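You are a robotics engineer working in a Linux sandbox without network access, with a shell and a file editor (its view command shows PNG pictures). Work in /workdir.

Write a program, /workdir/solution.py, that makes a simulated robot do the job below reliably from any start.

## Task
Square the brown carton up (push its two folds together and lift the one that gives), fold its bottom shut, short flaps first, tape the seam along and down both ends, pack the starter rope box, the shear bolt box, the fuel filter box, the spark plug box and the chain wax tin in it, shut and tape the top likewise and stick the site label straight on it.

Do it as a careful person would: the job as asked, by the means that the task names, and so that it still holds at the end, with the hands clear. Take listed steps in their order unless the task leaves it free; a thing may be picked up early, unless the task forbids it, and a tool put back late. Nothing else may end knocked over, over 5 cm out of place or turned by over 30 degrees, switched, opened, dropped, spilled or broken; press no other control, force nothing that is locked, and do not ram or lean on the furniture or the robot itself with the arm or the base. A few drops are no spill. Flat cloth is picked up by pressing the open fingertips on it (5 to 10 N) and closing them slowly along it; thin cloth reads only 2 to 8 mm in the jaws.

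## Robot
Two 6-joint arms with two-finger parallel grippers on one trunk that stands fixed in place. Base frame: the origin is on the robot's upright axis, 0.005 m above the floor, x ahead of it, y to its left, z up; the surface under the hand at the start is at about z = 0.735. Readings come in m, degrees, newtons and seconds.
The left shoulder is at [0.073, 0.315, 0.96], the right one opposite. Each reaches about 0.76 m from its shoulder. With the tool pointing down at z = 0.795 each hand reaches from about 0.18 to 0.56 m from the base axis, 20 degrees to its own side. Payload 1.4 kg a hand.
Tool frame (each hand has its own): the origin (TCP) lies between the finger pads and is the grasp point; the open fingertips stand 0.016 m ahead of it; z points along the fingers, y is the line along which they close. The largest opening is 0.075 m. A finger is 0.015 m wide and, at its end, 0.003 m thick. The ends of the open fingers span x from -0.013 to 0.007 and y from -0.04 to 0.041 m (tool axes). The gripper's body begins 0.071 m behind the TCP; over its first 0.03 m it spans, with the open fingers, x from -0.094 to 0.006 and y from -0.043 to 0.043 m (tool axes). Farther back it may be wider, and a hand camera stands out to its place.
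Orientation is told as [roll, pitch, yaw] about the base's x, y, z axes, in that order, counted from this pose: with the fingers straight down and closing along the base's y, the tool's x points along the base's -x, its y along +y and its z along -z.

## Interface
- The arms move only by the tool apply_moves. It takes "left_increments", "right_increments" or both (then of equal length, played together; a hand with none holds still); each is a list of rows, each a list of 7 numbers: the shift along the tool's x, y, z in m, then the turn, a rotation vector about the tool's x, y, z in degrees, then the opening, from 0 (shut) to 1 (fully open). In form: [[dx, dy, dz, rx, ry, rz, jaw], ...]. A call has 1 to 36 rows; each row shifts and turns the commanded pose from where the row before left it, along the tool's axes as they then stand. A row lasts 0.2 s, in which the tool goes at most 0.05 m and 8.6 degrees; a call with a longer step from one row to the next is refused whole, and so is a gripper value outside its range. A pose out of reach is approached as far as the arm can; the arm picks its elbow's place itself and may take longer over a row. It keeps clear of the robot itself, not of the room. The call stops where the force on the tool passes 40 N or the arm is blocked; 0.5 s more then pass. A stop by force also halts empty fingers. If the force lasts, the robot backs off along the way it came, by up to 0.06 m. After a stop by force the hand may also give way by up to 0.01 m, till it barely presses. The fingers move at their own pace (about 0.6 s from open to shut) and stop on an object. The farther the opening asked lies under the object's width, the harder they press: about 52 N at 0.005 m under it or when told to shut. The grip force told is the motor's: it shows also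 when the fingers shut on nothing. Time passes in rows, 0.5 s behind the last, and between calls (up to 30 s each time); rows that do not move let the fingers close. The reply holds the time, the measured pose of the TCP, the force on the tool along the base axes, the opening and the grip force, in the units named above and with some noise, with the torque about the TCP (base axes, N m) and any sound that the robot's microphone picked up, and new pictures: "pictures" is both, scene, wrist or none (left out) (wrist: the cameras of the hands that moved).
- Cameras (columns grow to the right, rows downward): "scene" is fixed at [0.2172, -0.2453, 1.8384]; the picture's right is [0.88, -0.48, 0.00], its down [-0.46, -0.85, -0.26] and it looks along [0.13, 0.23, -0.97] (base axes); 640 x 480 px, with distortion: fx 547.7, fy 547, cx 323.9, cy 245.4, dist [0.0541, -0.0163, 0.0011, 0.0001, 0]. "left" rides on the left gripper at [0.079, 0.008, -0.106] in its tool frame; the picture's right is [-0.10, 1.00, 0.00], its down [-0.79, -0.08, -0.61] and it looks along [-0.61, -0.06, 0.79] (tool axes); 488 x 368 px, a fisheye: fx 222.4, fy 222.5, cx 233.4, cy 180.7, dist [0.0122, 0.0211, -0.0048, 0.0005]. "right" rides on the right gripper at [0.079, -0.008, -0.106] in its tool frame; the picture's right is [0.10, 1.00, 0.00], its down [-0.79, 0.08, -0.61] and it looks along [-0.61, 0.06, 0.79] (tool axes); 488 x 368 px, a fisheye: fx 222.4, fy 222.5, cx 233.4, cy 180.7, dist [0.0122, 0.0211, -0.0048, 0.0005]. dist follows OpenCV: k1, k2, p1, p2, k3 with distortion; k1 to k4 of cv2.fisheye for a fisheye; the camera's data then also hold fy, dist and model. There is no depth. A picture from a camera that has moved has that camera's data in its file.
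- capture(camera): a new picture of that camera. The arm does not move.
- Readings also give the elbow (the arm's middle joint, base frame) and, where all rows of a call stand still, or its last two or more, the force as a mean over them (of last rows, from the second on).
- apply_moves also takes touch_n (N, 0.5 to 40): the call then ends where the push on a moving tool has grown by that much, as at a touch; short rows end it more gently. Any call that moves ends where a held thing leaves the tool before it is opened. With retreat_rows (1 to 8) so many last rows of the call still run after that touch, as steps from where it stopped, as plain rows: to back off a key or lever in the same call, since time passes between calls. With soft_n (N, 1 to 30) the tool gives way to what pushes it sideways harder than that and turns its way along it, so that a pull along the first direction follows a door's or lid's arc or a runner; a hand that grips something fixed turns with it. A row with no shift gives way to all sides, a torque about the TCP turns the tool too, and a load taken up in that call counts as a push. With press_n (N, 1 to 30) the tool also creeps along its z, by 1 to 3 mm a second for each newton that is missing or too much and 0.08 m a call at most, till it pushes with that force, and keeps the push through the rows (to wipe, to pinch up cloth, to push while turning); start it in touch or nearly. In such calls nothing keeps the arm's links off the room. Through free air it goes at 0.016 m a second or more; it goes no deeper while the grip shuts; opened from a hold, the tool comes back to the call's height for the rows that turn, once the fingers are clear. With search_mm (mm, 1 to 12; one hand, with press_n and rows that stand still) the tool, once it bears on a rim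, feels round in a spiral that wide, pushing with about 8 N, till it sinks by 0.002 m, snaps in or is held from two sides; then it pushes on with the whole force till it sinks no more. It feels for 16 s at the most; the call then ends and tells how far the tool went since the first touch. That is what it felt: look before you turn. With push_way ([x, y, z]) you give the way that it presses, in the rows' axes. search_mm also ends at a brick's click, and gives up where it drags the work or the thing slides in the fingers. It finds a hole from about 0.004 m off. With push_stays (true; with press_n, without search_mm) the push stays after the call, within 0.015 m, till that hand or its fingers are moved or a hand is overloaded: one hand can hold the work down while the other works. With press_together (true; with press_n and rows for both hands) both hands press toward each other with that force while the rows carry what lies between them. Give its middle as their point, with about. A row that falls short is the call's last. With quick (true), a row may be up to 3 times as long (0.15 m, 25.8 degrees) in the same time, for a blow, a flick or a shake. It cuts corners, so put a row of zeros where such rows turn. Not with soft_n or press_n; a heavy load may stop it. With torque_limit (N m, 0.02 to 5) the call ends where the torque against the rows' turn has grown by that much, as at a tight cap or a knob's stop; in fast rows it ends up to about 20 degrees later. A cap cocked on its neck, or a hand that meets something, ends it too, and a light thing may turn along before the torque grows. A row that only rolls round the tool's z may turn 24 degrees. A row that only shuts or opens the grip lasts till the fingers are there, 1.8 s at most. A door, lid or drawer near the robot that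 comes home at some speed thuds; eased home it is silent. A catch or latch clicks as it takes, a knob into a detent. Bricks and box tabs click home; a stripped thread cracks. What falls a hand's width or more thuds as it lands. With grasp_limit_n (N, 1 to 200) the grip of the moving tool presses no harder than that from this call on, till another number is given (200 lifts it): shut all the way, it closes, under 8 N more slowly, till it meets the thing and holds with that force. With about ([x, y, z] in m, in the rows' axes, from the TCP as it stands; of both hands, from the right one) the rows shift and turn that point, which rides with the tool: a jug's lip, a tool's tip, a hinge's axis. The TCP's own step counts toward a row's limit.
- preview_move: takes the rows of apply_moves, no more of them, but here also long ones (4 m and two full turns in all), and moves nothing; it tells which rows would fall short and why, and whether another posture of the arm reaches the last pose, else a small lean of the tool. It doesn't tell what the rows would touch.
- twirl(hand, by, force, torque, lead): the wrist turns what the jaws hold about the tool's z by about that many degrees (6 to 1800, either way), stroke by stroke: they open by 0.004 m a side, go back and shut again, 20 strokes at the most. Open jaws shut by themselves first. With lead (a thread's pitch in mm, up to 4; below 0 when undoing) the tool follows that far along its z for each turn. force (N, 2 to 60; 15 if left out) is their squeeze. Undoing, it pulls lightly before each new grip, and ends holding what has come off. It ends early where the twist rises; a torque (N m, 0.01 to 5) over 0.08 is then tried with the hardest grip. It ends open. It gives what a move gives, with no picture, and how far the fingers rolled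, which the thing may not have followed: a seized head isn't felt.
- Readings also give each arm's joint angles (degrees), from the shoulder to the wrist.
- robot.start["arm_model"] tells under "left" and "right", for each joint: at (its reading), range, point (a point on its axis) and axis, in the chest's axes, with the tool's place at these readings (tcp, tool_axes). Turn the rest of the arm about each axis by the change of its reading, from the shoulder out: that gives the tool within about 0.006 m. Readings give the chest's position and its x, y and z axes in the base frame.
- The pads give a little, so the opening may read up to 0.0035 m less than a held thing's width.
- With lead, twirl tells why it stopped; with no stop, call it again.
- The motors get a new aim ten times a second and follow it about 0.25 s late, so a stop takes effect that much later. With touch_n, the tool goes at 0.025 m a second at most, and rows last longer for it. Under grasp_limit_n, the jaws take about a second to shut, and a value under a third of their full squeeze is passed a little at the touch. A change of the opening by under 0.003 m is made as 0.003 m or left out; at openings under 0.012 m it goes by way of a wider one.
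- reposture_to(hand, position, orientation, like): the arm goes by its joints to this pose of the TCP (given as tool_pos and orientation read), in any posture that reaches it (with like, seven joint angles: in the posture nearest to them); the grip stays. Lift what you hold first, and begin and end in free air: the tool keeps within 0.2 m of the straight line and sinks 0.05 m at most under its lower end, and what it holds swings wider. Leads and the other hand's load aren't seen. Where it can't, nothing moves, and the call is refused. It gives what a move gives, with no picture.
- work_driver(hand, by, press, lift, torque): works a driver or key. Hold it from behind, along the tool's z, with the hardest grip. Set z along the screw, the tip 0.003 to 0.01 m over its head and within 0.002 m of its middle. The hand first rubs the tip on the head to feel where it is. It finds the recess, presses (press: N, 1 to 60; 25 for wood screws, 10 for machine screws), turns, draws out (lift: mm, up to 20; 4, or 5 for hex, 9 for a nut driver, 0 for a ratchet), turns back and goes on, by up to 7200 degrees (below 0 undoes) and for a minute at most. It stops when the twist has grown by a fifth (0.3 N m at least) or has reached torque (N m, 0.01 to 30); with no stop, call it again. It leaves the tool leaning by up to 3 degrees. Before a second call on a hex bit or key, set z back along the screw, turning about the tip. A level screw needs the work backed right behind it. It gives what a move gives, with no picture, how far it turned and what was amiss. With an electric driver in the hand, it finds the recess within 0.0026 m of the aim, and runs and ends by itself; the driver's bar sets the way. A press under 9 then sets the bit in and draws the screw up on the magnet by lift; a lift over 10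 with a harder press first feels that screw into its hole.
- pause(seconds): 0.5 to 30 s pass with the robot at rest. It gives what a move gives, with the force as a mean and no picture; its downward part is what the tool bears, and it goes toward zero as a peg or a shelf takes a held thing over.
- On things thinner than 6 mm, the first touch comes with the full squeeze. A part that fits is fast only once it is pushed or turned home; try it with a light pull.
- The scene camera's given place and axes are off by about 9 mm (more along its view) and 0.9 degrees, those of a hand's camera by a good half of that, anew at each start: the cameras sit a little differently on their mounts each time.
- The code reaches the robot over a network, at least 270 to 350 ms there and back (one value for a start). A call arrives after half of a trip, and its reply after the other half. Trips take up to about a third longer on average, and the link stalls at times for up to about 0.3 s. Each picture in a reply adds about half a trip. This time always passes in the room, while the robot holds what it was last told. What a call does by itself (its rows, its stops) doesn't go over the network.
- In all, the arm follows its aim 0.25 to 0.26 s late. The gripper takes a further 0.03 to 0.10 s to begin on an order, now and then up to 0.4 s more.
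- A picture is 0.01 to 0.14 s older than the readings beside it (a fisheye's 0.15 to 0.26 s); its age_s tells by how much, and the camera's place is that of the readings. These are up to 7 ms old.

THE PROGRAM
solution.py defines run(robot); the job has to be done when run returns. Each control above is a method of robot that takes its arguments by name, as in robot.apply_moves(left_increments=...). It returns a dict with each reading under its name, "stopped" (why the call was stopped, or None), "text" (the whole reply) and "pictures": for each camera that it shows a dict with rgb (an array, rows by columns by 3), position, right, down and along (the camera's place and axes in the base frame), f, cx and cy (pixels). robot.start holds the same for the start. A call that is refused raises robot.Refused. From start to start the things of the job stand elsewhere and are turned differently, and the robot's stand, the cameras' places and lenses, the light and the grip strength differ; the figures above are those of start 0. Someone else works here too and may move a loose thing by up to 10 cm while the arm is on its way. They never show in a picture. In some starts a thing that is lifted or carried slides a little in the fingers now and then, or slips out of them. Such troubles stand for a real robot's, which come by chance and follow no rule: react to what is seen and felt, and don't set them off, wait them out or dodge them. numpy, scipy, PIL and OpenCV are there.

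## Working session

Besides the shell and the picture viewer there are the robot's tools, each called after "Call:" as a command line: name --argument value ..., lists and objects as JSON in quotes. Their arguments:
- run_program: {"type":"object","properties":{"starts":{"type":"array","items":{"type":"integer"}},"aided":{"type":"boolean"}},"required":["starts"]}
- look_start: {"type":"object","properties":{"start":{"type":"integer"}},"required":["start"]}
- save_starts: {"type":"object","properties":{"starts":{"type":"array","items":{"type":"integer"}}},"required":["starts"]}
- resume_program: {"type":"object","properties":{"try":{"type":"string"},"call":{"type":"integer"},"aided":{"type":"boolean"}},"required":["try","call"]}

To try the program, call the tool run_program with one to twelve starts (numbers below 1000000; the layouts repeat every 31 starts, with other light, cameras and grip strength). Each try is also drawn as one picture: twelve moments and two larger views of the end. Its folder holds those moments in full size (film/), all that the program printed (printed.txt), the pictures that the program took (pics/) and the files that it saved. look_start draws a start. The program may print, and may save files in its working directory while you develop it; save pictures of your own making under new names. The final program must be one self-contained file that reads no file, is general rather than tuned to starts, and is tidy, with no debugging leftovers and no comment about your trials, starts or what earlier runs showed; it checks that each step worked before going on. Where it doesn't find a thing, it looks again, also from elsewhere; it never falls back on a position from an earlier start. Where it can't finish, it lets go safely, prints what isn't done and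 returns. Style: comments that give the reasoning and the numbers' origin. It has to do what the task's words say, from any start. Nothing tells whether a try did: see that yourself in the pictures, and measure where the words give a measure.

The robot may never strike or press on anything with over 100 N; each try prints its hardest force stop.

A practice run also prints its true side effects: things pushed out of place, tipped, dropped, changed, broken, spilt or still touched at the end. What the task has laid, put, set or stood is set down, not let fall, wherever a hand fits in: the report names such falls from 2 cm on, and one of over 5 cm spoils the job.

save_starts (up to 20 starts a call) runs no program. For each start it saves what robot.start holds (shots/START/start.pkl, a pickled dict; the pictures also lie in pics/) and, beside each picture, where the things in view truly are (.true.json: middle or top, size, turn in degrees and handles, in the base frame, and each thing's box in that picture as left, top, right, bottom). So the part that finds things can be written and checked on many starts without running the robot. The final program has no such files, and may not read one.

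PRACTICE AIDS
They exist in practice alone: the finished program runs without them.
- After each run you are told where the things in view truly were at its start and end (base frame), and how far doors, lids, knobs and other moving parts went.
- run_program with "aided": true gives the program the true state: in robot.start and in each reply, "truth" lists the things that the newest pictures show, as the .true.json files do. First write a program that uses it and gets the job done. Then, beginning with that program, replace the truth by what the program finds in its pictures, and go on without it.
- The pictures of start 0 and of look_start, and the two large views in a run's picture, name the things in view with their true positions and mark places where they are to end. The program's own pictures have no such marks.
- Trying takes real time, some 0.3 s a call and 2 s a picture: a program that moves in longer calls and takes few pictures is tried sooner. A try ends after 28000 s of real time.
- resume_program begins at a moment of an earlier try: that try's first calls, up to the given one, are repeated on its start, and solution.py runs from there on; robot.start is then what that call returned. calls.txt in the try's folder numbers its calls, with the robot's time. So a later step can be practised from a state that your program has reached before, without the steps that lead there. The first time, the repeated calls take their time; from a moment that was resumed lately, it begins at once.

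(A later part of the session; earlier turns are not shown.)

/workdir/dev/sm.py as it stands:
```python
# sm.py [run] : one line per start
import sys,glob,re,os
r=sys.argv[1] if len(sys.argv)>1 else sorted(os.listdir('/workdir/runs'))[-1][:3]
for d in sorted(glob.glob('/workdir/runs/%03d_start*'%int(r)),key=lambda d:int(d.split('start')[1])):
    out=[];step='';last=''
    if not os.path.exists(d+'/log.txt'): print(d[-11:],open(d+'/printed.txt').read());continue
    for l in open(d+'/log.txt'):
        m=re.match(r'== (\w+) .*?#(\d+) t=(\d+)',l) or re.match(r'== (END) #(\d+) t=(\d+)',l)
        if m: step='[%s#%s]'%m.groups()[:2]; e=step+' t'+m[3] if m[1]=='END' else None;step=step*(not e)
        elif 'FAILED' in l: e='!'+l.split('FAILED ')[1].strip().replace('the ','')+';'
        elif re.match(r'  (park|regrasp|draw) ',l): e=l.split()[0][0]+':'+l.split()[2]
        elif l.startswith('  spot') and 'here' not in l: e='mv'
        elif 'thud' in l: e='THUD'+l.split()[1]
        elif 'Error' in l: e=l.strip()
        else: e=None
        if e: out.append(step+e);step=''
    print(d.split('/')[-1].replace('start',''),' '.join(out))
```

Call:
run_program --starts '[150,151,152,153,154,155,156,157,158,159,160,161]' --aided true

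```text
start 150: the program ran to its end; ended at 1307 s after 382 calls; force stops 0; side effects: none; picture: runs/149_start150/film.png
truly, at the start (base frame, m): brown carton middle [0.497, 0.009, 0.749], turned -70.0 degrees; starter rope box middle [0.337, 0.183, 0.759], turned -147.0 degrees; brown carton inside top [0.456, -0.007, 0.825], turned -70.0 degrees; shear bolt box middle [0.427, 0.395, 0.762], turned 136.0 degrees; fuel filter box middle [0.285, 0.36, 0.766], turned -176.0 degrees; spark plug box middle [0.312, 0.065, 0.76], turned 103.0 degrees; chain wax tin middle [0.608, -0.568, 0.764], turned -179.0 degrees; site label middle [0.465, 0.257, 0.822], turned -105.0 degrees; brown carton left bottom flap middle [0.406, 0.012, 0.755], turned to 0.0 degrees (shut 90.0, open 0.0); label feeder middle [0.49, 0.25, 0.784], turned -105.0 degrees; brown carton front bottom flap middle [0.414, -0.022, 0.749], turned to 0.0 degrees (shut 90.0, open 0.0); brown carton left wall middle [0.485, 0.041, 0.755], turned to 2.0 degrees (shut 90.0, open 0.0); brown carton back bottom flap middle [0.466, -0.163, 0.758], turned to 0.0 degrees (shut 90.0, open 0.0); brown carton right bottom flap middle [0.482, -0.194, 0.751], turned to -0.0 degrees (shut 90.0, open 0.0); brown carton left top flap middle [0.565, 0.071, 0.755], turned to 0.0 degrees (shut 90.0, open 0.0); brown carton back wall middle [0.55, -0.132, 0.758], turned to 178.0 degrees (shut 90.0, open 0.0)
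truly, at the end (base frame, m): brown carton middle [0.46, -0.042, 0.799], turned 3.0 degrees; site label middle [0.46, -0.087, 0.852], turned -86.0 degrees; red tape gun middle [0.566, -0.383, 0.776], turned 4.0 degrees
truly, parts that move: brown carton left bottom flap turns from 90 (shut) to 0 (open) degrees: 0 at the start, 0 to 161.6 on the way, 89.7 at the end; brown carton front bottom flap turns from 90 (shut) to 0 (open) degrees: 0 at the start, -1.5 to 90.7 on the way, 90 at the end; brown carton left wall turns from 90 (shut) to 0 (open) degrees: 2 at the start, 2 to 135 on the way, 91.4 at the end; brown carton back bottom flap turns from 90 (shut) to 0 (open) degrees: 0 at the start, -5.4 to 90.6 on the way, 90 at the end; brown carton right bottom flap turns from 90 (shut) to 0 (open) degrees: -0 at the start, -0 to 161.9 on the way, 89.7 at the end; brown carton left top flap turns from 90 (shut) to 0 (open) degrees: 0 at the start, 0 to 157.1 on the way, 92.4 at the end; brown carton back wall turns from 90 (shut) to 0 (open) degrees: 178 at the start, 45 to 178 on the way, 88.6 at the end; brown carton right wall turns from 90 (shut) to 0 (open) degrees: 2 at the start, 2 to 135 on the way, 91.4 at the end
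Once more, since the left hand cannot reach that far.
Once more, since the left hand cannot reach that far.
Once more, since the left hand cannot reach that far.
Once more, since the chain wax tin is not where the hands expect it.
Once more, since a move ended early (stopped in row 8 (right hand): the held thing left the tool; the commanded pose is now the measured one).

start 151: the program ran to its end; ended at 1240 s after 359 calls; force stops 0; side effects: none; picture: runs/149_start151/film.png
truly, at the start (base frame, m): starter rope box middle [0.53, 0.295, 0.758], turned -68.0 degrees; brown carton inside top [0.478, 0.047, 0.824], turned -84.0 degrees; shear bolt box middle [0.501, 0.492, 0.761], turned 57.0 degrees; fuel filter box middle [0.413, 0.349, 0.765], turned -27.0 degrees; spark plug box middle [0.375, 0.026, 0.759], turned 103.0 degrees; chain wax tin middle [0.483, -0.448, 0.763], turned -67.0 degrees; site label middle [0.669, 0.297, 0.821], turned -93.0 degrees; brown carton back bottom flap middle [0.449, -0.106, 0.756], turned to 0.0 degrees (shut 90.0, open 0.0); brown carton right bottom flap middle [0.457, -0.141, 0.75], turned to -0.0 degrees (shut 90.0, open 0.0); brown carton front bottom flap middle [0.434, 0.043, 0.747], turned to 0.0 degrees (shut 90.0, open 0.0); brown carton left bottom flap middle [0.434, 0.078, 0.754], turned to 0.0 degrees (shut 90.0, open 0.0); brown carton back wall middle [0.538, -0.097, 0.756], turned to 178.0 degrees (shut 90.0, open 0.0); brown carton right wall middle [0.542, -0.132, 0.75], turned to 2.0 degrees (shut 90.0, open 0.0); brown carton left wall middle [0.518, 0.087, 0.754], turned to 2.0 degrees (shut 90.0, open 0.0); brown carton back top flap middle [0.626, -0.088, 0.756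], turned to 0.0 degrees (shut 90.0, open 0.0); red tape gun middle [0.55, -0.296, 0.775], turned 11.0 degrees
truly, at the end (base frame, m): brown carton middle [0.49, 0.005, 0.798], turned 13.0 degrees; site label middle [0.496, -0.04, 0.85], turned -77.0 degrees
truly, parts that move: brown carton back bottom flap turns from 90 (shut) to 0 (open) degrees: 0 at the start, -7.3 to 90.5 on the way, 90 at the end; brown carton right bottom flap turns from 90 (shut) to 0 (open) degrees: -0 at the start, -0 to 160.1 on the way, 92.1 at the end; brown carton front bottom flap turns from 90 (shut) to 0 (open) degrees: 0 at the start, -1.1 to 90.5 on the way, 90 at the end; brown carton left bottom flap turns from 90 (shut) to 0 (open) degrees: 0 at the start, 0 to 161.1 on the way, 89.7 at the end; brown carton back wall turns from 90 (shut) to 0 (open) degrees: 178 at the start, 45 to 178 on the way, 87.6 at the end; brown carton right wall turns from 90 (shut) to 0 (open) degrees: 2 at the start, 2 to 135 on the way, 92.4 at the end; brown carton left wall turns from 90 (shut) to 0 (open) degrees: 2 at the start, 2 to 135 on the way, 92.4 at the end; brown carton back top flap turns from 90 (shut) to 0 (open) degrees: 0 at the start, -1.4 to 90.4 on the way, 90.3 at the end
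Once more, since the fuel filter box is not where the hands expect it.

start 152: the program ran to its end; ended at 1252 s after 357 calls; force stops 0; side effects: none; picture: runs/149_start152/film.png
truly, at the start (base frame, m): brown carton middle [0.412, 0.14, 0.737], turned -54.0 degrees; starter rope box middle [0.528, 0.552, 0.747], turned 134.0 degrees; brown carton inside top [0.376, 0.114, 0.813], turned -54.0 degrees; shear bolt box middle [0.381, 0.544, 0.75], turned -89.0 degrees; fuel filter box middle [0.373, 0.354, 0.754], turned -62.0 degrees; spark plug box middle [0.281, 0.342, 0.748], turned 90.0 degrees; chain wax tin middle [0.511, -0.364, 0.752], turned -34.0 degrees; site label middle [0.499, 0.384, 0.81], turned -76.0 degrees; brown carton front bottom flap middle [0.341, 0.088, 0.737], turned to 0.0 degrees (shut 90.0, open 0.0); brown carton left bottom flap middle [0.323, 0.118, 0.743], turned to 0.0 degrees (shut 90.0, open 0.0); brown carton back bottom flap middle [0.429, -0.033, 0.746], turned to 0.0 degrees (shut 90.0, open 0.0); brown carton left wall middle [0.391, 0.169, 0.743], turned to 2.0 degrees (shut 90.0, open 0.0); brown carton back wall middle [0.501, 0.019, 0.746], turned to 178.0 degrees (shut 90.0, open 0.0); brown carton left top flap middle [0.46, 0.219, 0.743], turned to 0.0 degrees (shut 90.0, open 0.0); brown carton front top flap middle [0.484, 0.193, 0.737], turned to 0.0 degrees (shut 90.0, open 0.0); red tape gun middle [0.523, -0.17, 0.764], turned 8.0 degrees
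truly, at the end (base frame, m): brown carton middle [0.414, 0.068, 0.787], turned 22.0 degrees; site label middle [0.468, 0.038, 0.84], turned -68.0 degrees; label feeder middle [0.524, 0.39, 0.772], turned -76.0 degrees
truly, parts that move: brown carton front bottom flap turns from 90 (shut) to 0 (open) degrees: 0 at the start, -1.5 to 90.5 on the way, 90 at the end; brown carton left bottom flap turns from 90 (shut) to 0 (open) degrees: 0 at the start, 0 to 161 on the way, 91.9 at the end; brown carton back bottom flap turns from 90 (shut) to 0 (open) degrees: 0 at the start, -6.3 to 90.6 on the way, 90 at the end; brown carton left wall turns from 90 (shut) to 0 (open) degrees: 2 at the start, 2 to 135 on the way, 91.5 at the end; brown carton back wall turns from 90 (shut) to 0 (open) degrees: 178 at the start, 45 to 178 on the way, 88.5 at the end; brown carton left top flap turns from 90 (shut) to 0 (open) degrees: 0 at the start, 0 to 158.9 on the way, 94.8 at the end; brown carton front top flap turns from 90 (shut) to 0 (open) degrees: 0 at the start, -0.9 to 90.4 on the way, 90.4 at the end; brown carton right bottom flap turns from 90 (shut) to 0 (open) degrees: -0 at the start, -0.5 to 157.6 on the way, 89.7 at the end

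start 153: the program ran to its end; ended at 1215 s after 331 calls; force stops 0; side effects: none; picture: runs/149_start153/film.png
truly, at the start (base frame, m): brown carton middle [0.372, -0.087, 0.738], turned -88.0 degrees; starter rope box middle [0.488, 0.338, 0.748], turned -155.0 degrees; brown carton inside top [0.327, -0.088, 0.815], turned -88.0 degrees; shear bolt box middle [0.358, 0.243, 0.751], turned -155.0 degrees; fuel filter box middle [0.391, 0.119, 0.755], turned -26.0 degrees; spark plug box middle [0.298, 0.126, 0.749], turned -99.0 degrees; chain wax tin middle [0.219, -0.616, 0.754], turned -48.0 degrees; site label middle [0.538, 0.153, 0.812], turned -97.0 degrees; brown carton back wall middle [0.376, -0.236, 0.747], turned to 178.0 degrees (shut 90.0, open 0.0); brown carton back bottom flap middle [0.288, -0.239, 0.747], turned to 0.0 degrees (shut 90.0, open 0.0); brown carton back top flap middle [0.465, -0.234, 0.747], turned to 0.0 degrees (shut 90.0, open 0.0); brown carton front bottom flap middle [0.283, -0.089, 0.738], turned to 0.0 degrees (shut 90.0, open 0.0); brown carton left wall middle [0.371, -0.052, 0.745], turned to 2.0 degrees (shut 90.0, open 0.0); brown carton left bottom flap middle [0.286, -0.054, 0.745], turned to 0.0 degrees (shut 90.0, open 0.0); brown carton front top flap middle [0.461, -0.084, 0.738], turned to 0.0 degrees (shut 90.0, open 0.0); brown carton left top flap middle [0.456, -0.049, 0.745], turned to 0.0 degrees (shut 90.0, open 0.0)
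truly, at the end (base frame, m): brown carton middle [0.41, 0.008, 0.789], turned 19.0 degrees; site label middle [0.463, -0.019, 0.841], turned -72.0 degrees; red tape gun middle [0.396, -0.495, 0.765], turned -3.0 degrees; digging cup tooth middle [0.486, 0.87, 0.752], turned -97.0 degrees
truly, parts that move: brown carton back wall turns from 90 (shut) to 0 (open) degrees: 178 at the start, 45 to 178 on the way, 89.1 at the end; brown carton back bottom flap turns from 90 (shut) to 0 (open) degrees: 0 at the start, -8.4 to 90.7 on the way, 90 at the end; brown carton back top flap turns from 90 (shut) to 0 (open) degrees: 0 at the start, -1.3 to 90.6 on the way, 90.5 at the end; brown carton front bottom flap turns from 90 (shut) to 0 (open) degrees: 0 at the start, -1.5 to 90.7 on the way, 90 at the end; brown carton left wall turns from 90 (shut) to 0 (open) degrees: 2 at the start, 2 to 135 on the way, 90.9 at the end; brown carton left bottom flap turns from 90 (shut) to 0 (open) degrees: 0 at the start, 0 to 163.6 on the way, 89.7 at the end; brown carton front top flap turns from 90 (shut) to 0 (open) degrees: 0 at the start, 0 to 90.5 on the way, 90.5 at the end; brown carton left top flap turns from 90 (shut) to 0 (open) degrees: 0 at the start, 0 to 159.3 on the way, 94.9 at the end

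start 154: the program ran to its end; ended at 1240 s after 346 calls; force stops 0; side effects: none; picture: runs/149_start154/film.png
truly, at the start (base frame, m): starter rope box middle [0.28, 0.57, 0.761], turned 121.0 degrees; brown carton inside top [0.447, 0.193, 0.827], turned -71.0 degrees; shear bolt box middle [0.253, 0.462, 0.764], turned -169.0 degrees; fuel filter box middle [0.361, 0.361, 0.768], turned 102.0 degrees; spark plug box middle [0.279, 0.34, 0.762], turned -83.0 degrees; chain wax tin middle [0.538, -0.328, 0.766], turned -2.0 degrees; site label middle [0.476, 0.44, 0.824], turned -60.0 degrees; brown carton back bottom flap middle [0.455, 0.037, 0.759], turned to 0.0 degrees (shut 90.0, open 0.0); brown carton front bottom flap middle [0.405, 0.179, 0.75], turned to 0.0 degrees (shut 90.0, open 0.0); brown carton right bottom flap middle [0.47, 0.006, 0.753], turned to -0.0 degrees (shut 90.0, open 0.0); brown carton left bottom flap middle [0.397, 0.213, 0.757], turned to 0.0 degrees (shut 90.0, open 0.0); label feeder middle [0.498, 0.453, 0.786], turned -60.0 degrees; brown carton back wall middle [0.539, 0.067, 0.759], turned to 178.0 degrees (shut 90.0, open 0.0); brown carton right wall middle [0.55, 0.033, 0.753], turned to 2.0 degrees (shut 90.0, open 0.0); brown carton left wall middle [0.477, 0.241, 0.757], turned to 2.0 degrees (shut 90.0, open 0.0); brown carton back top flap middle [0.623, 0.096, 0.759], turned to 0.0 degrees (shut 90.0, open 0.0)
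truly, at the end (base frame, m): brown carton middle [0.468, -0.091, 0.801], turned -155.0 degrees; site label middle [0.46, 0.021, 0.853], turned -65.0 degrees; label feeder middle [0.498, 0.453, 0.786], turned -60.0 degrees
truly, parts that move: brown carton back bottom flap turns from 90 (shut) to 0 (open) degrees: 0 at the start, -6.1 to 90.6 on the way, 90 at the end; brown carton front bottom flap turns from 90 (shut) to 0 (open) degrees: 0 at the start, -1.5 to 90.8 on the way, 90 at the end; brown carton right bottom flap turns from 90 (shut) to 0 (open) degrees: -0 at the start, -0.9 to 163.5 on the way, 89.7 at the end; brown carton left bottom flap turns from 90 (shut) to 0 (open) degrees: 0 at the start, 0 to 159.8 on the way, 92.2 at the end; brown carton back wall turns from 90 (shut) to 0 (open) degrees: 178 at the start, 45 to 178 on the way, 89.1 at the end; brown carton right wall turns from 90 (shut) to 0 (open) degrees: 2 at the start, 2 to 135 on the way, 90.9 at the end; brown carton left wall turns from 90 (shut) to 0 (open) degrees: 2 at the start, 2 to 135 on the way, 90.9 at the end; brown carton back top flap turns from 90 (shut) to 0 (open) degrees: 0 at the start, -0.6 to 90.7 on the way, 90.7 at the end

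start 155: the program ran to its end; ended at 1197 s after 345 calls; force stops 0; side effects: none; picture: runs/149_start155/film.png
truly, at the start (base frame, m): starter rope box middle [0.285, 0.084, 0.75], turned 69.0 degrees; brown carton inside top [0.428, 0.096, 0.816], turned -97.0 degrees; shear bolt box middle [0.244, 0.434, 0.753], turned -151.0 degrees; fuel filter box middle [0.38, 0.435, 0.757], turned -156.0 degrees; spark plug box middle [0.293, 0.236, 0.751], turned -94.0 degrees; chain wax tin middle [0.37, -0.466, 0.755], turned -73.0 degrees; site label middle [0.487, 0.297, 0.813], turned -84.0 degrees; brown carton back bottom flap middle [0.366, -0.048, 0.749], turned to 0.0 degrees (shut 90.0, open 0.0); brown carton right bottom flap middle [0.366, -0.083, 0.742], turned to -0.0 degrees (shut 90.0, open 0.0); label feeder middle [0.513, 0.3, 0.775], turned -84.0 degrees; brown carton front bottom flap middle [0.384, 0.101, 0.74], turned to 0.0 degrees (shut 90.0, open 0.0); brown carton back wall middle [0.455, -0.058, 0.749], turned to 178.0 degrees (shut 90.0, open 0.0); brown carton left bottom flap middle [0.392, 0.135, 0.746], turned to 0.0 degrees (shut 90.0, open 0.0); brown carton right wall middle [0.45, -0.093, 0.742], turned to 2.0 degrees (shut 90.0, open 0.0); brown carton left wall middle [0.476, 0.125, 0.746], turned to 2.0 degrees (shut 90.0, open 0.0); brown carton back top flap middle [0.543, -0.069, 0.749], turned to 0.0 degrees (shut 90.0, open 0.0)
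truly, at the end (base frame, m): brown carton middle [0.407, 0.054, 0.79], turned 21.0 degrees; site label middle [0.456, 0.024, 0.843], turned -69.0 degrees; red tape gun middle [0.451, -0.292, 0.767], turned 12.0 degrees; label feeder middle [0.513, 0.3, 0.775], turned -84.0 degrees
truly, parts that move: brown carton back bottom flap turns from 90 (shut) to 0 (open) degrees: 0 at the start, -6.8 to 90.6 on the way, 90 at the end; brown carton right bottom flap turns from 90 (shut) to 0 (open) degrees: -0 at the start, -0 to 160.1 on the way, 91.8 at the end; brown carton front bottom flap turns from 90 (shut) to 0 (open) degrees: 0 at the start, -1.5 to 90.7 on the way, 90 at the end; brown carton back wall turns from 90 (shut) to 0 (open) degrees: 178 at the start, 45 to 178 on the way, 88.5 at the end; brown carton left bottom flap turns from 90 (shut) to 0 (open) degrees: 0 at the start, 0 to 162.4 on the way, 89.7 at the end; brown carton right wall turns from 90 (shut) to 0 (open) degrees: 2 at the start, 2 to 135 on the way, 91.5 at the end; brown carton left wall turns from 90 (shut) to 0 (open) degrees: 2 at the start, 2 to 135 on the way, 91.5 at the end; brown carton back top flap turns from 90 (shut) to 0 (open) degrees: 0 at the start, -1 to 90.5 on the way, 90.4 at the end

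start 156: the program ran to its end; ended at 1353 s after 378 calls; force stops 0; side effects: none; picture: runs/149_start156/film.png
truly, at the start (base frame, m): starter rope box middle [0.394, 0.244, 0.75], turned -130.0 degrees; brown carton inside top [0.464, 0.071, 0.817], turned -92.0 degrees; shear bolt box middle [0.343, 0.379, 0.753], turned 73.0 degrees; fuel filter box middle [0.689, 0.197, 0.757], turned -79.0 degrees; spark plug box middle [0.552, 0.461, 0.751], turned 71.0 degrees; chain wax tin middle [0.535, -0.483, 0.756], turned -80.0 degrees; site label middle [0.581, 0.305, 0.813], turned -88.0 degrees; brown carton back bottom flap middle [0.416, -0.077, 0.749], turned to 0.0 degrees (shut 90.0, open 0.0); brown carton right bottom flap middle [0.418, -0.113, 0.743], turned to -0.0 degrees (shut 90.0, open 0.0); brown carton front bottom flap middle [0.42, 0.072, 0.74], turned to 0.0 degrees (shut 90.0, open 0.0); brown carton left bottom flap middle [0.424, 0.107, 0.746], turned to 0.0 degrees (shut 90.0, open 0.0); brown carton back wall middle [0.504, -0.08, 0.749], turned to 178.0 degrees (shut 90.0, open 0.0); brown carton right wall middle [0.503, -0.115, 0.743], turned to 2.0 degrees (shut 90.0, open 0.0); brown carton left wall middle [0.509, 0.105, 0.746], turned to 2.0 degrees (shut 90.0, open 0.0); brown carton back top flap middle [0.593, -0.082, 0.749], turned to 0.0 degrees (shut 90.0, open 0.0); brown carton right top flap middle [0.588, -0.117, 0.743], turned to -0.0 degrees (shut 90.0, open 0.0)
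truly, at the end (base frame, m): brown carton middle [0.487, -0.182, 0.791], turned -176.0 degrees; site label middle [0.497, -0.072, 0.843], turned -86.0 degrees
truly, parts that move: brown carton back bottom flap turns from 90 (shut) to 0 (open) degrees: 0 at the start, -5.5 to 90.7 on the way, 90 at the end; brown carton right bottom flap turns from 90 (shut) to 0 (open) degrees: -0 at the start, -0 to 164.9 on the way, 89.7 at the end; brown carton front bottom flap turns from 90 (shut) to 0 (open) degrees: 0 at the start, -1.5 to 90.8 on the way, 90 at the end; brown carton left bottom flap turns from 90 (shut) to 0 (open) degrees: 0 at the start, 0 to 161.6 on the way, 89.7 at the end; brown carton back wall turns from 90 (shut) to 0 (open) degrees: 178 at the start, 45 to 178 on the way, 89 at the end; brown carton right wall turns from 90 (shut) to 0 (open) degrees: 2 at the start, 2 to 135 on the way, 91 at the end; brown carton left wall turns from 90 (shut) to 0 (open) degrees: 2 at the start, 2 to 135 on the way, 91 at the end; brown carton back top flap turns from 90 (shut) to 0 (open) degrees: 0 at the start, -1 to 90.7 on the way, 90.6 at the end
Once more, since a move ended early (stopped in row 5 (left hand): the held thing left the tool; the commanded pose is now the measured one).

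start 157: the program ran to its end; ended at 1355 s after 379 calls; force stops 0; side effects: none; picture: runs/149_start157/film.png
truly, at the start (base frame, m): brown carton middle [0.492, 0.213, 0.745], turned -80.0 degrees; starter rope box middle [0.385, 0.595, 0.755], turned 160.0 degrees; brown carton inside top [0.448, 0.205, 0.822], turned -80.0 degrees; shear bolt box middle [0.306, 0.441, 0.758], turned -8.0 degrees; fuel filter box middle [0.44, 0.369, 0.762], turned -143.0 degrees; spark plug box middle [0.3, 0.588, 0.756], turned -82.0 degrees; chain wax tin middle [0.453, -0.314, 0.761], turned 81.0 degrees; site label middle [0.558, 0.443, 0.818], turned -80.0 degrees; brown carton back bottom flap middle [0.431, 0.05, 0.754], turned to 0.0 degrees (shut 90.0, open 0.0); brown carton left bottom flap middle [0.403, 0.232, 0.751], turned to 0.0 degrees (shut 90.0, open 0.0); brown carton front bottom flap middle [0.405, 0.197, 0.745], turned to 0.0 degrees (shut 90.0, open 0.0); brown carton back wall middle [0.519, 0.065, 0.754], turned to 178.0 degrees (shut 90.0, open 0.0); brown carton left wall middle [0.486, 0.247, 0.751], turned to 2.0 degrees (shut 90.0, open 0.0); brown carton left top flap middle [0.57, 0.262, 0.751], turned to 0.0 degrees (shut 90.0, open 0.0); brown carton back top flap middle [0.606, 0.081, 0.754], turned to 0.0 degrees (shut 90.0, open 0.0); red tape gun middle [0.581, -0.146, 0.772], turned 16.0 degrees
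truly, at the end (base frame, m): brown carton middle [0.446, 0.076, 0.796], turned 20.0 degrees; site label middle [0.457, 0.028, 0.848], turned -71.0 degrees; label feeder middle [0.583, 0.448, 0.781], turned -80.0 degrees
truly, parts that move: brown carton back bottom flap turns from 90 (shut) to 0 (open) degrees: 0 at the start, -6.1 to 90.5 on the way, 90 at the end; brown carton left bottom flap turns from 90 (shut) to 0 (open) degrees: 0 at the start, 0 to 157.4 on the way, 89.7 at the end; brown carton front bottom flap turns from 90 (shut) to 0 (open) degrees: 0 at the start, -1.5 to 90.5 on the way, 90 at the end; brown carton back wall turns from 90 (shut) to 0 (open) degrees: 178 at the start, 45 to 178 on the way, 88.6 at the end; brown carton left wall turns from 90 (shut) to 0 (open) degrees: 2 at the start, 2 to 135 on the way, 91.4 at the end; brown carton left top flap turns from 90 (shut) to 0 (open) degrees: 0 at the start, 0 to 154.6 on the way, 92.8 at the end; brown carton back top flap turns from 90 (shut) to 0 (open) degrees: 0 at the start, -0.5 to 90.5 on the way, 90.4 at the end; brown carton front top flap turns from 90 (shut) to 0 (open) degrees: 0 at the start, -0.9 to 90.6 on the way, 90.6 at the end
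Once more, since a move ended early (stopped in row 5 (right hand): the held thing left the tool; the commanded pose is now the measured one).

start 158: the program ran to its end; ended at 1253 s after 364 calls; force stops 0; side effects: none; picture: runs/149_start158/film.png
truly, at the start (base frame, m): brown carton middle [0.422, -0.038, 0.743], turned -60.0 degrees; starter rope box middle [0.396, 0.312, 0.753], turned 151.0 degrees; brown carton inside top [0.383, -0.061, 0.819], turned -60.0 degrees; shear bolt box middle [0.568, 0.333, 0.756], turned -64.0 degrees; fuel filter box middle [0.428, 0.145, 0.76], turned -136.0 degrees; spark plug box middle [0.316, 0.21, 0.754], turned 13.0 degrees; chain wax tin middle [0.5, -0.514, 0.758], turned 34.0 degrees; site label middle [0.542, 0.187, 0.816], turned -74.0 degrees; brown carton left bottom flap middle [0.331, -0.05, 0.749], turned to 0.0 degrees (shut 90.0, open 0.0); brown carton front bottom flap middle [0.345, -0.083, 0.743], turned to 0.0 degrees (shut 90.0, open 0.0); brown carton left wall middle [0.404, -0.008, 0.749], turned to 2.0 degrees (shut 90.0, open 0.0); brown carton back bottom flap middle [0.42, -0.212, 0.752], turned to 0.0 degrees (shut 90.0, open 0.0); brown carton back wall middle [0.497, -0.168, 0.752], turned to 178.0 degrees (shut 90.0, open 0.0); brown carton left top flap middle [0.478, 0.035, 0.749], turned to 0.0 degrees (shut 90.0, open 0.0); brown carton front top flap middle [0.499, 0.006, 0.743], turned to 0.0 degrees (shut 90.0, open 0.0); brown carton back top flap middle [0.574, -0.123, 0.752], turned to 0.0 degrees (shut 90.0, open 0.0)
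truly, at the end (base frame, m): brown carton middle [0.412, 0.051, 0.793], turned 21.0 degrees; site label middle [0.46, 0.021, 0.846], turned -70.0 degrees; red tape gun middle [0.526, -0.345, 0.77], turned 17.0 degrees
truly, parts that move: brown carton left bottom flap turns from 90 (shut) to 0 (open) degrees: 0 at the start, 0 to 163.6 on the way, 89.7 at the end; brown carton front bottom flap turns from 90 (shut) to 0 (open) degrees: 0 at the start, -1.5 to 90.9 on the way, 90 at the end; brown carton left wall turns from 90 (shut) to 0 (open) degrees: 2 at the start, 2 to 135 on the way, 90.1 at the end; brown carton back bottom flap turns from 90 (shut) to 0 (open) degrees: 0 at the start, -7.6 to 90.9 on the way, 90 at the end; brown carton back wall turns from 90 (shut) to 0 (open) degrees: 178 at the start, 45 to 178 on the way, 89.9 at the end; brown carton left top flap turns from 90 (shut) to 0 (open) degrees: 0 at the start, -1.4 to 158.7 on the way, 95.6 at the end; brown carton front top flap turns from 90 (shut) to 0 (open) degrees: 0 at the start, -0.4 to 90.7 on the way, 90.7 at the end; brown carton back top flap turns from 90 (shut) to 0 (open) degrees: 0 at the start, -1.2 to 90.8 on the way, 90.6 at the end
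Once more, since the grasp missed the starter rope box.
Once more, since the starter rope box is not where the hands expect it.

start 159: the program ran to its end; ended at 1184 s after 335 calls; force stops 0; side effects: none; picture: runs/149_start159/film.png
truly, at the start (base frame, m): brown carton middle [0.389, -0.015, 0.735], turned -109.0 degrees; starter rope box middle [0.534, 0.338, 0.746], turned 88.0 degrees; brown carton inside top [0.347, -0.001, 0.812], turned -109.0 degrees; shear bolt box middle [0.333, 0.441, 0.749], turned 163.0 degrees; fuel filter box middle [0.401, 0.172, 0.753], turned 179.0 degrees; spark plug box middle [0.4, 0.298, 0.747], turned 26.0 degrees; chain wax tin middle [0.384, -0.511, 0.751], turned -23.0 degrees; site label middle [0.534, 0.198, 0.809], turned -83.0 degrees; brown carton back bottom flap middle [0.257, -0.129, 0.745], turned to 0.0 degrees (shut 90.0, open 0.0); brown carton front bottom flap middle [0.305, 0.013, 0.735], turned to 0.0 degrees (shut 90.0, open 0.0); brown carton left bottom flap middle [0.319, 0.045, 0.742], turned to 0.0 degrees (shut 90.0, open 0.0); brown carton back wall middle [0.341, -0.157, 0.745], turned to 178.0 degrees (shut 90.0, open 0.0); brown carton left wall middle [0.4, 0.018, 0.742], turned to 2.0 degrees (shut 90.0, open 0.0); label feeder middle [0.56, 0.201, 0.771], turned -83.0 degrees; brown carton back top flap middle [0.425, -0.186, 0.745], turned to 0.0 degrees (shut 90.0, open 0.0); brown carton front top flap middle [0.473, -0.044, 0.735], turned to 0.0 degrees (shut 90.0, open 0.0)
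truly, at the end (base frame, m): brown carton middle [0.406, 0.029, 0.786], turned 21.0 degrees; site label middle [0.457, 0.0, 0.838], turned -69.0 degrees; red tape gun middle [0.448, -0.32, 0.763], turned -1.0 degrees
truly, parts that move: brown carton back bottom flap turns from 90 (shut) to 0 (open) degrees: 0 at the start, -6.6 to 90.8 on the way, 90 at the end; brown carton front bottom flap turns from 90 (shut) to 0 (open) degrees: 0 at the start, -1.5 to 90.9 on the way, 90 at the end; brown carton left bottom flap turns from 90 (shut) to 0 (open) degrees: 0 at the start, 0 to 161 on the way, 89.7 at the end; brown carton back wall turns from 90 (shut) to 0 (open) degrees: 178 at the start, 45 to 178 on the way, 90.3 at the end; brown carton left wall turns from 90 (shut) to 0 (open) degrees: 2 at the start, 2 to 135 on the way, 89.7 at the end; brown carton back top flap turns from 90 (shut) to 0 (open) degrees: 0 at the start, -1.4 to 90.6 on the way, 90.5 at the end; brown carton front top flap turns from 90 (shut) to 0 (open) degrees: 0 at the start, 0 to 90.6 on the way, 90.5 at the end; brown carton right wall turns from 90 (shut) to 0 (open) degrees: 2 at the start, 2 to 135 on the way, 89.7 at the end

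start 160: the program ran to its end; ended at 1310 s after 370 calls; force stops 1, the hardest at 40 N; side effects: none; picture: runs/149_start160/film.png
truly, at the start (base frame, m): brown carton middle [0.436, 0.208, 0.751], turned -62.0 degrees; starter rope box middle [0.511, 0.591, 0.761], turned -161.0 degrees; brown carton inside top [0.397, 0.187, 0.828], turned -62.0 degrees; shear bolt box middle [0.299, 0.491, 0.764], turned 176.0 degrees; fuel filter box middle [0.42, 0.428, 0.768], turned -29.0 degrees; spark plug box middle [0.318, 0.377, 0.762], turned -142.0 degrees; chain wax tin middle [0.661, -0.261, 0.767], turned 1.0 degrees; site label middle [0.541, 0.478, 0.824], turned -93.0 degrees; brown carton front bottom flap middle [0.357, 0.166, 0.751], turned to 0.0 degrees (shut 90.0, open 0.0); brown carton back bottom flap middle [0.427, 0.034, 0.76], turned to 0.0 degrees (shut 90.0, open 0.0); brown carton left bottom flap middle [0.345, 0.199, 0.757], turned to 0.0 degrees (shut 90.0, open 0.0); brown carton left wall middle [0.42, 0.239, 0.757], turned to 2.0 degrees (shut 90.0, open 0.0); brown carton back wall middle [0.506, 0.075, 0.76], turned to 178.0 degrees (shut 90.0, open 0.0); brown carton left top flap middle [0.495, 0.278, 0.757], turned to 0.0 degrees (shut 90.0, open 0.0); label feeder middle [0.567, 0.476, 0.787], turned -93.0 degrees; brown carton front top flap middle [0.515, 0.249, 0.751], turned to 0.0 degrees (shut 90.0, open 0.0)
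truly, at the end (base frame, m): site label middle [0.43, 0.052, 0.854], turned -64.0 degrees; label feeder middle [0.567, 0.476, 0.787], turned -93.0 degrees
truly, parts that move: brown carton front bottom flap turns from 90 (shut) to 0 (open) degrees: 0 at the start, -0.5 to 90.6 on the way, 90 at the end; brown carton back bottom flap turns from 90 (shut) to 0 (open) degrees: 0 at the start, -7.8 to 90.6 on the way, 90 at the end; brown carton left bottom flap turns from 90 (shut) to 0 (open) degrees: 0 at the start, 0 to 161.3 on the way, 92.8 at the end; brown carton left wall turns from 90 (shut) to 0 (open) degrees: 2 at the start, 2 to 135 on the way, 91.4 at the end; brown carton back wall turns from 90 (shut) to 0 (open) degrees: 178 at the start, 45 to 178 on the way, 88.6 at the end; brown carton left top flap turns from 90 (shut) to 0 (open) degrees: 0 at the start, -7.8 to 161.1 on the way, 95.9 at the end; brown carton front top flap turns from 90 (shut) to 0 (open) degrees: 0 at the start, -1 to 90.5 on the way, 90.4 at the end; brown carton back top flap turns from 90 (shut) to 0 (open) degrees: 0 at the start, -0.7 to 90.6 on the way, 90.5 at the end

start 161: the program ran to its end; ended at 233 s after 76 calls; force stops 0; side effects: none; picture: runs/149_start161/film.png
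truly, at the start (base frame, m): brown carton middle [0.339, -0.128, 0.749], turned -89.0 degrees; starter rope box middle [0.447, 0.28, 0.759], turned 78.0 degrees; brown carton inside top [0.294, -0.128, 0.826], turned -89.0 degrees; shear bolt box middle [0.419, 0.166, 0.762], turned -9.0 degrees; fuel filter box middle [0.389, 0.079, 0.766], turned -55.0 degrees; spark plug box middle [0.301, 0.1, 0.76], turned -90.0 degrees; chain wax tin middle [0.166, -0.647, 0.765], turned -74.0 degrees; site label middle [0.542, -0.002, 0.823], turned -105.0 degrees; brown carton back wall middle [0.341, -0.277, 0.758], turned to 178.0 degrees (shut 90.0, open 0.0); brown carton back bottom flap middle [0.252, -0.278, 0.758], turned to 0.0 degrees (shut 90.0, open 0.0); brown carton right wall middle [0.341, -0.313, 0.752], turned to 2.0 degrees (shut 90.0, open 0.0); brown carton right bottom flap middle [0.256, -0.314, 0.752], turned to -0.0 degrees (shut 90.0, open 0.0); brown carton back top flap middle [0.429, -0.276, 0.758], turned to 0.0 degrees (shut 90.0, open 0.0); brown carton front bottom flap middle [0.25, -0.129, 0.749], turned to 0.0 degrees (shut 90.0, open 0.0); brown carton left wall middle [0.339, -0.092, 0.756], turned to 2.0 degrees (shut 90.0, open 0.0); brown carton left bottom flap middle [0.254, -0.093, 0.756], turned to 0.0 degrees (shut 90.0, open 0.0)
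truly, at the end (base frame, m): brown carton middle [0.459, -0.181, 0.749], turned -119.0 degrees; starter rope box middle [0.447, 0.28, 0.759], turned 78.0 degrees; shear bolt box middle [0.419, 0.166, 0.762], turned -9.0 degrees; fuel filter box middle [0.387, 0.367, 0.766], turned 47.0 degrees; spark plug box middle [0.51, 0.369, 0.76], turned -26.0 degrees; chain wax tin middle [0.166, -0.647, 0.765], turned -74.0 degrees; site label middle [0.542, -0.002, 0.823], turned -105.0 degrees; brown carton back bottom flap middle [0.366, -0.166, 0.899], turned to 0.0 degrees (shut 90.0, open 0.0); brown carton back wall middle [0.443, -0.209, 0.899], turned to 102.3 degrees (shut 90.0, open 0.0); brown carton left bottom flap middle [0.432, -0.056, 0.825], turned to -0.0 degrees (shut 90.0, open 0.0); brown carton right bottom flap middle [0.322, -0.251, 0.824], turned to -0.0 degrees (shut 90.0, open 0.0); brown carton right wall middle [0.396, -0.293, 0.824], turned to 77.7 degrees (shut 90.0, open 0.0); brown carton left wall middle [0.506, -0.098, 0.825], turned to 77.7 degrees (shut 90.0, open 0.0); brown carton back top flap middle [0.521, -0.253, 0.899], turned to 0.0 degrees (shut 90.0, open 0.0); brown carton right top flap middle [0.47, -0.334, 0.824], turned to 0.0 degrees (shut 90.0, open 0.0); brown carton front bottom flap middle [0.382, -0.138, 0.75], turned to 1.2 degrees (shut 90.0, open 0.0)
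truly, parts that move: brown carton back wall turns from 90 (shut) to 0 (open) degrees: 178 at the start, 45 to 178 on the way, 102.3 at the end; brown carton back bottom flap turns from 90 (shut) to 0 (open) degrees: 0 at the start, 0 to 0 on the way, 0 at the end; brown carton right wall turns from 90 (shut) to 0 (open) degrees: 2 at the start, 2 to 135 on the way, 77.7 at the end; brown carton right bottom flap turns from 90 (shut) to 0 (open) degrees: -0 at the start, -0 to -0 on the way, -0 at the end; brown carton back top flap turns from 90 (shut) to 0 (open) degrees: 0 at the start, 0 to 0 on the way, 0 at the end; brown carton front bottom flap turns from 90 (shut) to 0 (open) degrees: 0 at the start, 0 to 1.3 on the way, 1.2 at the end; brown carton left wall turns from 90 (shut) to 0 (open) degrees: 2 at the start, 2 to 135 on the way, 77.7 at the end; brown carton left bottom flap turns from 90 (shut) to 0 (open) degrees: 0 at the start, 0 to 0 on the way, -0 at the end
Once more, since there is no room to tip the carton.
Once more, since there is no room to square the carton up.
Once more, since there is no room to square the carton up.
Once more, since there is no room to square the carton up.
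Once more, since there is no room to square the carton up.
FAIL there is no room to square the carton up
```

```bash
cd /workdir && python3 dev/sm.py 149; for d in runs/149_start*; do echo $d $(grep -a "tab #\|no view" $d/log.txt | sed 's/ *tab //'); done
```

```text
149_150 [1#18]p:plug p:gun [4#84]mv [8#155]mv [9#176]!#187 left hand cannot reach that far; !#195 left hand cannot reach that far; !#201 left hand cannot reach that far; [12#242]!#244 chain wax tin is not where hands expect it; !#256 a move ended early (stopped in row 8 (right hand): held thing left tool; commanded pose is now measured one); [14#293]mv [END#382] t1307
149_151 [1#18]p:plug p:gun [4#80]mv [8#151]mv [10#186]mv !#196 fuel filter box is not where hands expect it; [12#225]mv [14#267]mv [END#359] t1240
149_152 [1#18]p:filter p:gun [4#85]mv [8#157]mv [14#254]mv p:gun [END#357] t1252
149_153 [1#18]p:filter [4#70]mv [8#141]mv [14#239]mv [END#331] t1215
149_154 [1#18]p:filter [4#75]mv p:gun [8#156]mv [14#254]mv [END#346] t1240
149_155 [1#18]p:rope p:gun [4#84]mv [8#156]mv [14#251]mv [END#345] t1197
149_156 [1#18]p:rope [4#74]mv [8#147]mv [10#181]mv d:filter r:filter !#201 a move ended early (stopped in row 5 (left hand): held thing left tool; commanded pose is now measured one); mv d:filter [12#242]mv [14#287]mv [END#378] t1353
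149_157 [1#18]p:filter [3#54]mv [4#83]mv p:gun [8#165]mv [10#199]mv [12#236]mv !#252 a move ended early (stopped in row 5 (right hand): held thing left tool; commanded pose is now measured one); [14#289]mv [END#379] t1355
149_158 [1#18]p:gun [2#39]p:filter [4#81]mv [7#137]mv [8#157]mv !#171 grasp missed starter rope box; !#179 starter rope box is not where hands expect it; [14#271]mv [END#364] t1253
149_159 [1#18]p:gun [4#74]mv [8#145]mv [14#243]mv [END#335] t1184
149_160 [1#18]p:plug p:gun !#52 a move ended early (stopped in row 1 (right hand): force on tool passed its limit at 40 N (readings are from after stop); commanded pose is now measured one); [4#86]mv [8#157]mv r:rope [10#201]mv [12#236]mv [14#278]mv [END#370] t1310
149_161 [1#18]p:filter p:plug [2#57]!#61 there is no room to tip carton; !#63 there is no room to square carton up; !#65 there is no room to square carton up; !#69 there is no room to square carton up; !#71 there is no room to square carton up; !#73 there is no room to square carton up;
runs/149_start150 #133 [77 86] #135 [76 65] #342 [74 66] #344 [74 76]
runs/149_start151 #129 [78 68] #131 [63 64] #318 [78 68] #320 [57]
runs/149_start152 #135 [76 72] #137 [] #314 [77 74] #316 [66]
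runs/149_start153 #119 [67 67] #121 [81 68] #288 [75 76] #290 []
runs/149_start154 #134 [77 69] #136 [59 55] #305 [67 67] #307 []
runs/149_start155 #134 [67 67] #136 [] #302 [69 68] #304 []
runs/149_start156 #124 [66 62] #127 [84 73] #337 [72 63] #339 [72 73]
runs/149_start157 #143 [88 69] #145 [70 63] #338 [77 75] #340 [65 62]
runs/149_start158 #131 [74 73] #133 [36 37] #322 [67 76] #324 []
runs/149_start159 #123 [64 58] #125 [102 86] #294 [79 73] #296 [34 42]
runs/149_start160 #135 [81 76] #137 [88 72] #329 [78 74] #331 []
runs/149_start161
```

```bash
cd /workdir && ls src dev && wc -l src/*.py && cat src/z_run.py && cat dev/mk.py
```

```text
dev:
b.sh
ba.py
benches
cal
cam.py
cs.py
dall.sh
dips.py
dry.py
e1.py
e10.py
e11.py
e12.py
e13.py
e14.py
e15.py
e16.py
e17.py
e18.py
e19.py
e2.py
e20.py
e21.py
e22.py
e23.py
e24.py
e25.py
e3.py
e4.py
e5.py
e6.py
e7.py
e8.py
e9.py
ends.py
env.py
fin.py
freeze.py
gg.py
gg2.py
hook.py
kfit.py
last.sh
lay.py
lg.sh
lib0.py
lib1.py
lp.sh
ls.sh
mk.py
mkbench.py
mont.py
near.py
ov.py
ovl.py
pk.py
pr.py
pv.py
s_peek.py
sl.sh
sm.py
sub.py
top.py
tp.py
tr.py
ts.py
vw.py
x_a.py
x_b.py
x_ends.py
x_grip.py
x_gun.py
x_mu.py
x_pic.py
x_poke.py
x_probe.py
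x_roll.py
x_self.py
x_sq.py
x_sq2.py
x_survey.py
x_tip.py
x_tip2.py

src:
a_geometry.py
b_motion.py
c_cameras.py
d_shapes.py
e_sight.py
f_things.py
g_bench.py
h_carrying.py
i_squaring.py
j_spots.py
k_flaps.py
l_taping.py
m_packing.py
n_label.py
z_run.py
   171 src/a_geometry.py
   220 src/b_motion.py
   173 src/c_cameras.py
   177 src/d_shapes.py
   216 src/e_sight.py
   257 src/f_things.py
   325 src/g_bench.py
   204 src/h_carrying.py
   172 src/i_squaring.py
   316 src/j_spots.py
    99 src/k_flaps.py
   191 src/l_taping.py
    70 src/m_packing.py
   125 src/n_label.py
    68 src/z_run.py
  2784 total


# ---------------------------------------------------------------- the job

def stand_up(bench):
    if not bench.carton.stands:
        if bench.carton.corner < SQUARE_ENOUGH:
            square_up(bench)
        tip_over(bench, CROSSWISE, later=flap_needs(bench, FLAP + HEIGHT, True))


def fold_short_flaps(bench):
    bring(bench, CROSSWISE, flap_needs(bench, bench.carton.top[2, 3], True))
    push_flaps(bench, lambda arm: overfolding_paths(ahead(bench.carton.top), arm), fold_flaps(bench), 92)


def fold_long_flaps(bench, last):
    """At a spot that suits the taping too, and if it can what comes after that."""
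    height = bench.carton.top[2, 3]
    bring(bench, LENGTHWISE, taping_needs(bench, height) + flap_needs(bench, height, False),
          label_needs(bench, height) if last else tipping_needs(bench, bench.carton.at(np.eye(4)).shut()),
          bench.gun.blocks_at_home() * last, 1.3 * MOVE_COST)
    fold_flaps(bench)


def turn_over(bench):
    carton = bench.carton
    if carton.taped and carton.stands:
        bring(bench, LENGTHWISE, tipping_needs(bench, carton.at(np.eye(4))))
        tip_over(bench, LENGTHWISE)
    if not carton.stands:
        tip_over(bench, LENGTHWISE)


def stand_clear(bench):
    for thing in filter(None, [arm.load.thing for arm in bench.arms]):
        put(bench, thing, [(-AMPLE, thing.home), *parking_places(bench, thing)])
    bench.travel({arm: Aim(arm.links(SURVEY[2])[-1], 0.03) for arm in bench.arms})


STEPS = [("look round", Bench.survey),
         ("square the carton up", square_up),
         ("stand it on end", stand_up),
         ("fold the bottom's short flaps", fold_short_flaps),
         ("fold the bottom's long flaps", fold_long_flaps, False),
         ("tape the bottom", tape_seam),
         ("lay the tape gun down", lay_gun_down, True),
         ("turn the carton over", turn_over),
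         *((f"pack the {name}", lambda bench, k: pack(bench, bench.goods[k]), k) for k, name in enumerate(GOODS)),
         ("fold the top's short flaps", fold_short_flaps),
         ("fold the top's long flaps", fold_long_flaps, True),
         ("tape the top", tape_seam),
         ("put the tape gun back", lay_gun_down, False),
         ("lay the label on", lay_label),
         ("press it down", press_label),
         ("take the hands away", stand_clear)]


def run(robot):
    bench = Bench(robot)
    for k, (_, step, *arguments) in enumerate(STEPS):
        try:
            persist(step, bench, *arguments)
        except Failed as trouble:
            print(f"Giving up, since {trouble}. Not done:", "; ".join(name for name, *_ in STEPS[k:]))
            with contextlib.suppress(Failed):
                stand_clear(bench)
            return
# mk.py [from=RUN_startS:STEP] [stop=K] [dbg=N] [x=extra.py]  -> solution.py (dev build)
import sys,glob,pickle
A=dict(a.split('=') for a in sys.argv[1:]);C={k:int(v) for k,v in A.items() if k in('stop','dbg','split')}
if 'cams' in A: C['cams']=A['cams']
if 'from' in A:
    r,k=A['from'].split(':');r,s=r.split('_');d=glob.glob('/workdir/runs/%03d_start%s'%(int(r),s))[0];C['src']=d+('/fail.pkl' if k=='f' else '/state%02d.pkl'%int(k));C['first']=int(A.get('first',k))
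    print('resume',d.split('/')[-1],pickle.load(open(C['src'],'rb'))[1]['n'])
s=''.join(open(f).read() for f in sorted(glob.glob('/workdir/src/*.py')))+'\nCFG=%r\n'%C+open('/workdir/dev/freeze.py').read()+open('/workdir/dev/hook.py').read()+(open(A['x']).read() if 'x' in A else '')
compile(s,'solution.py','exec');open('/workdir/solution.py','w').write(s)
```

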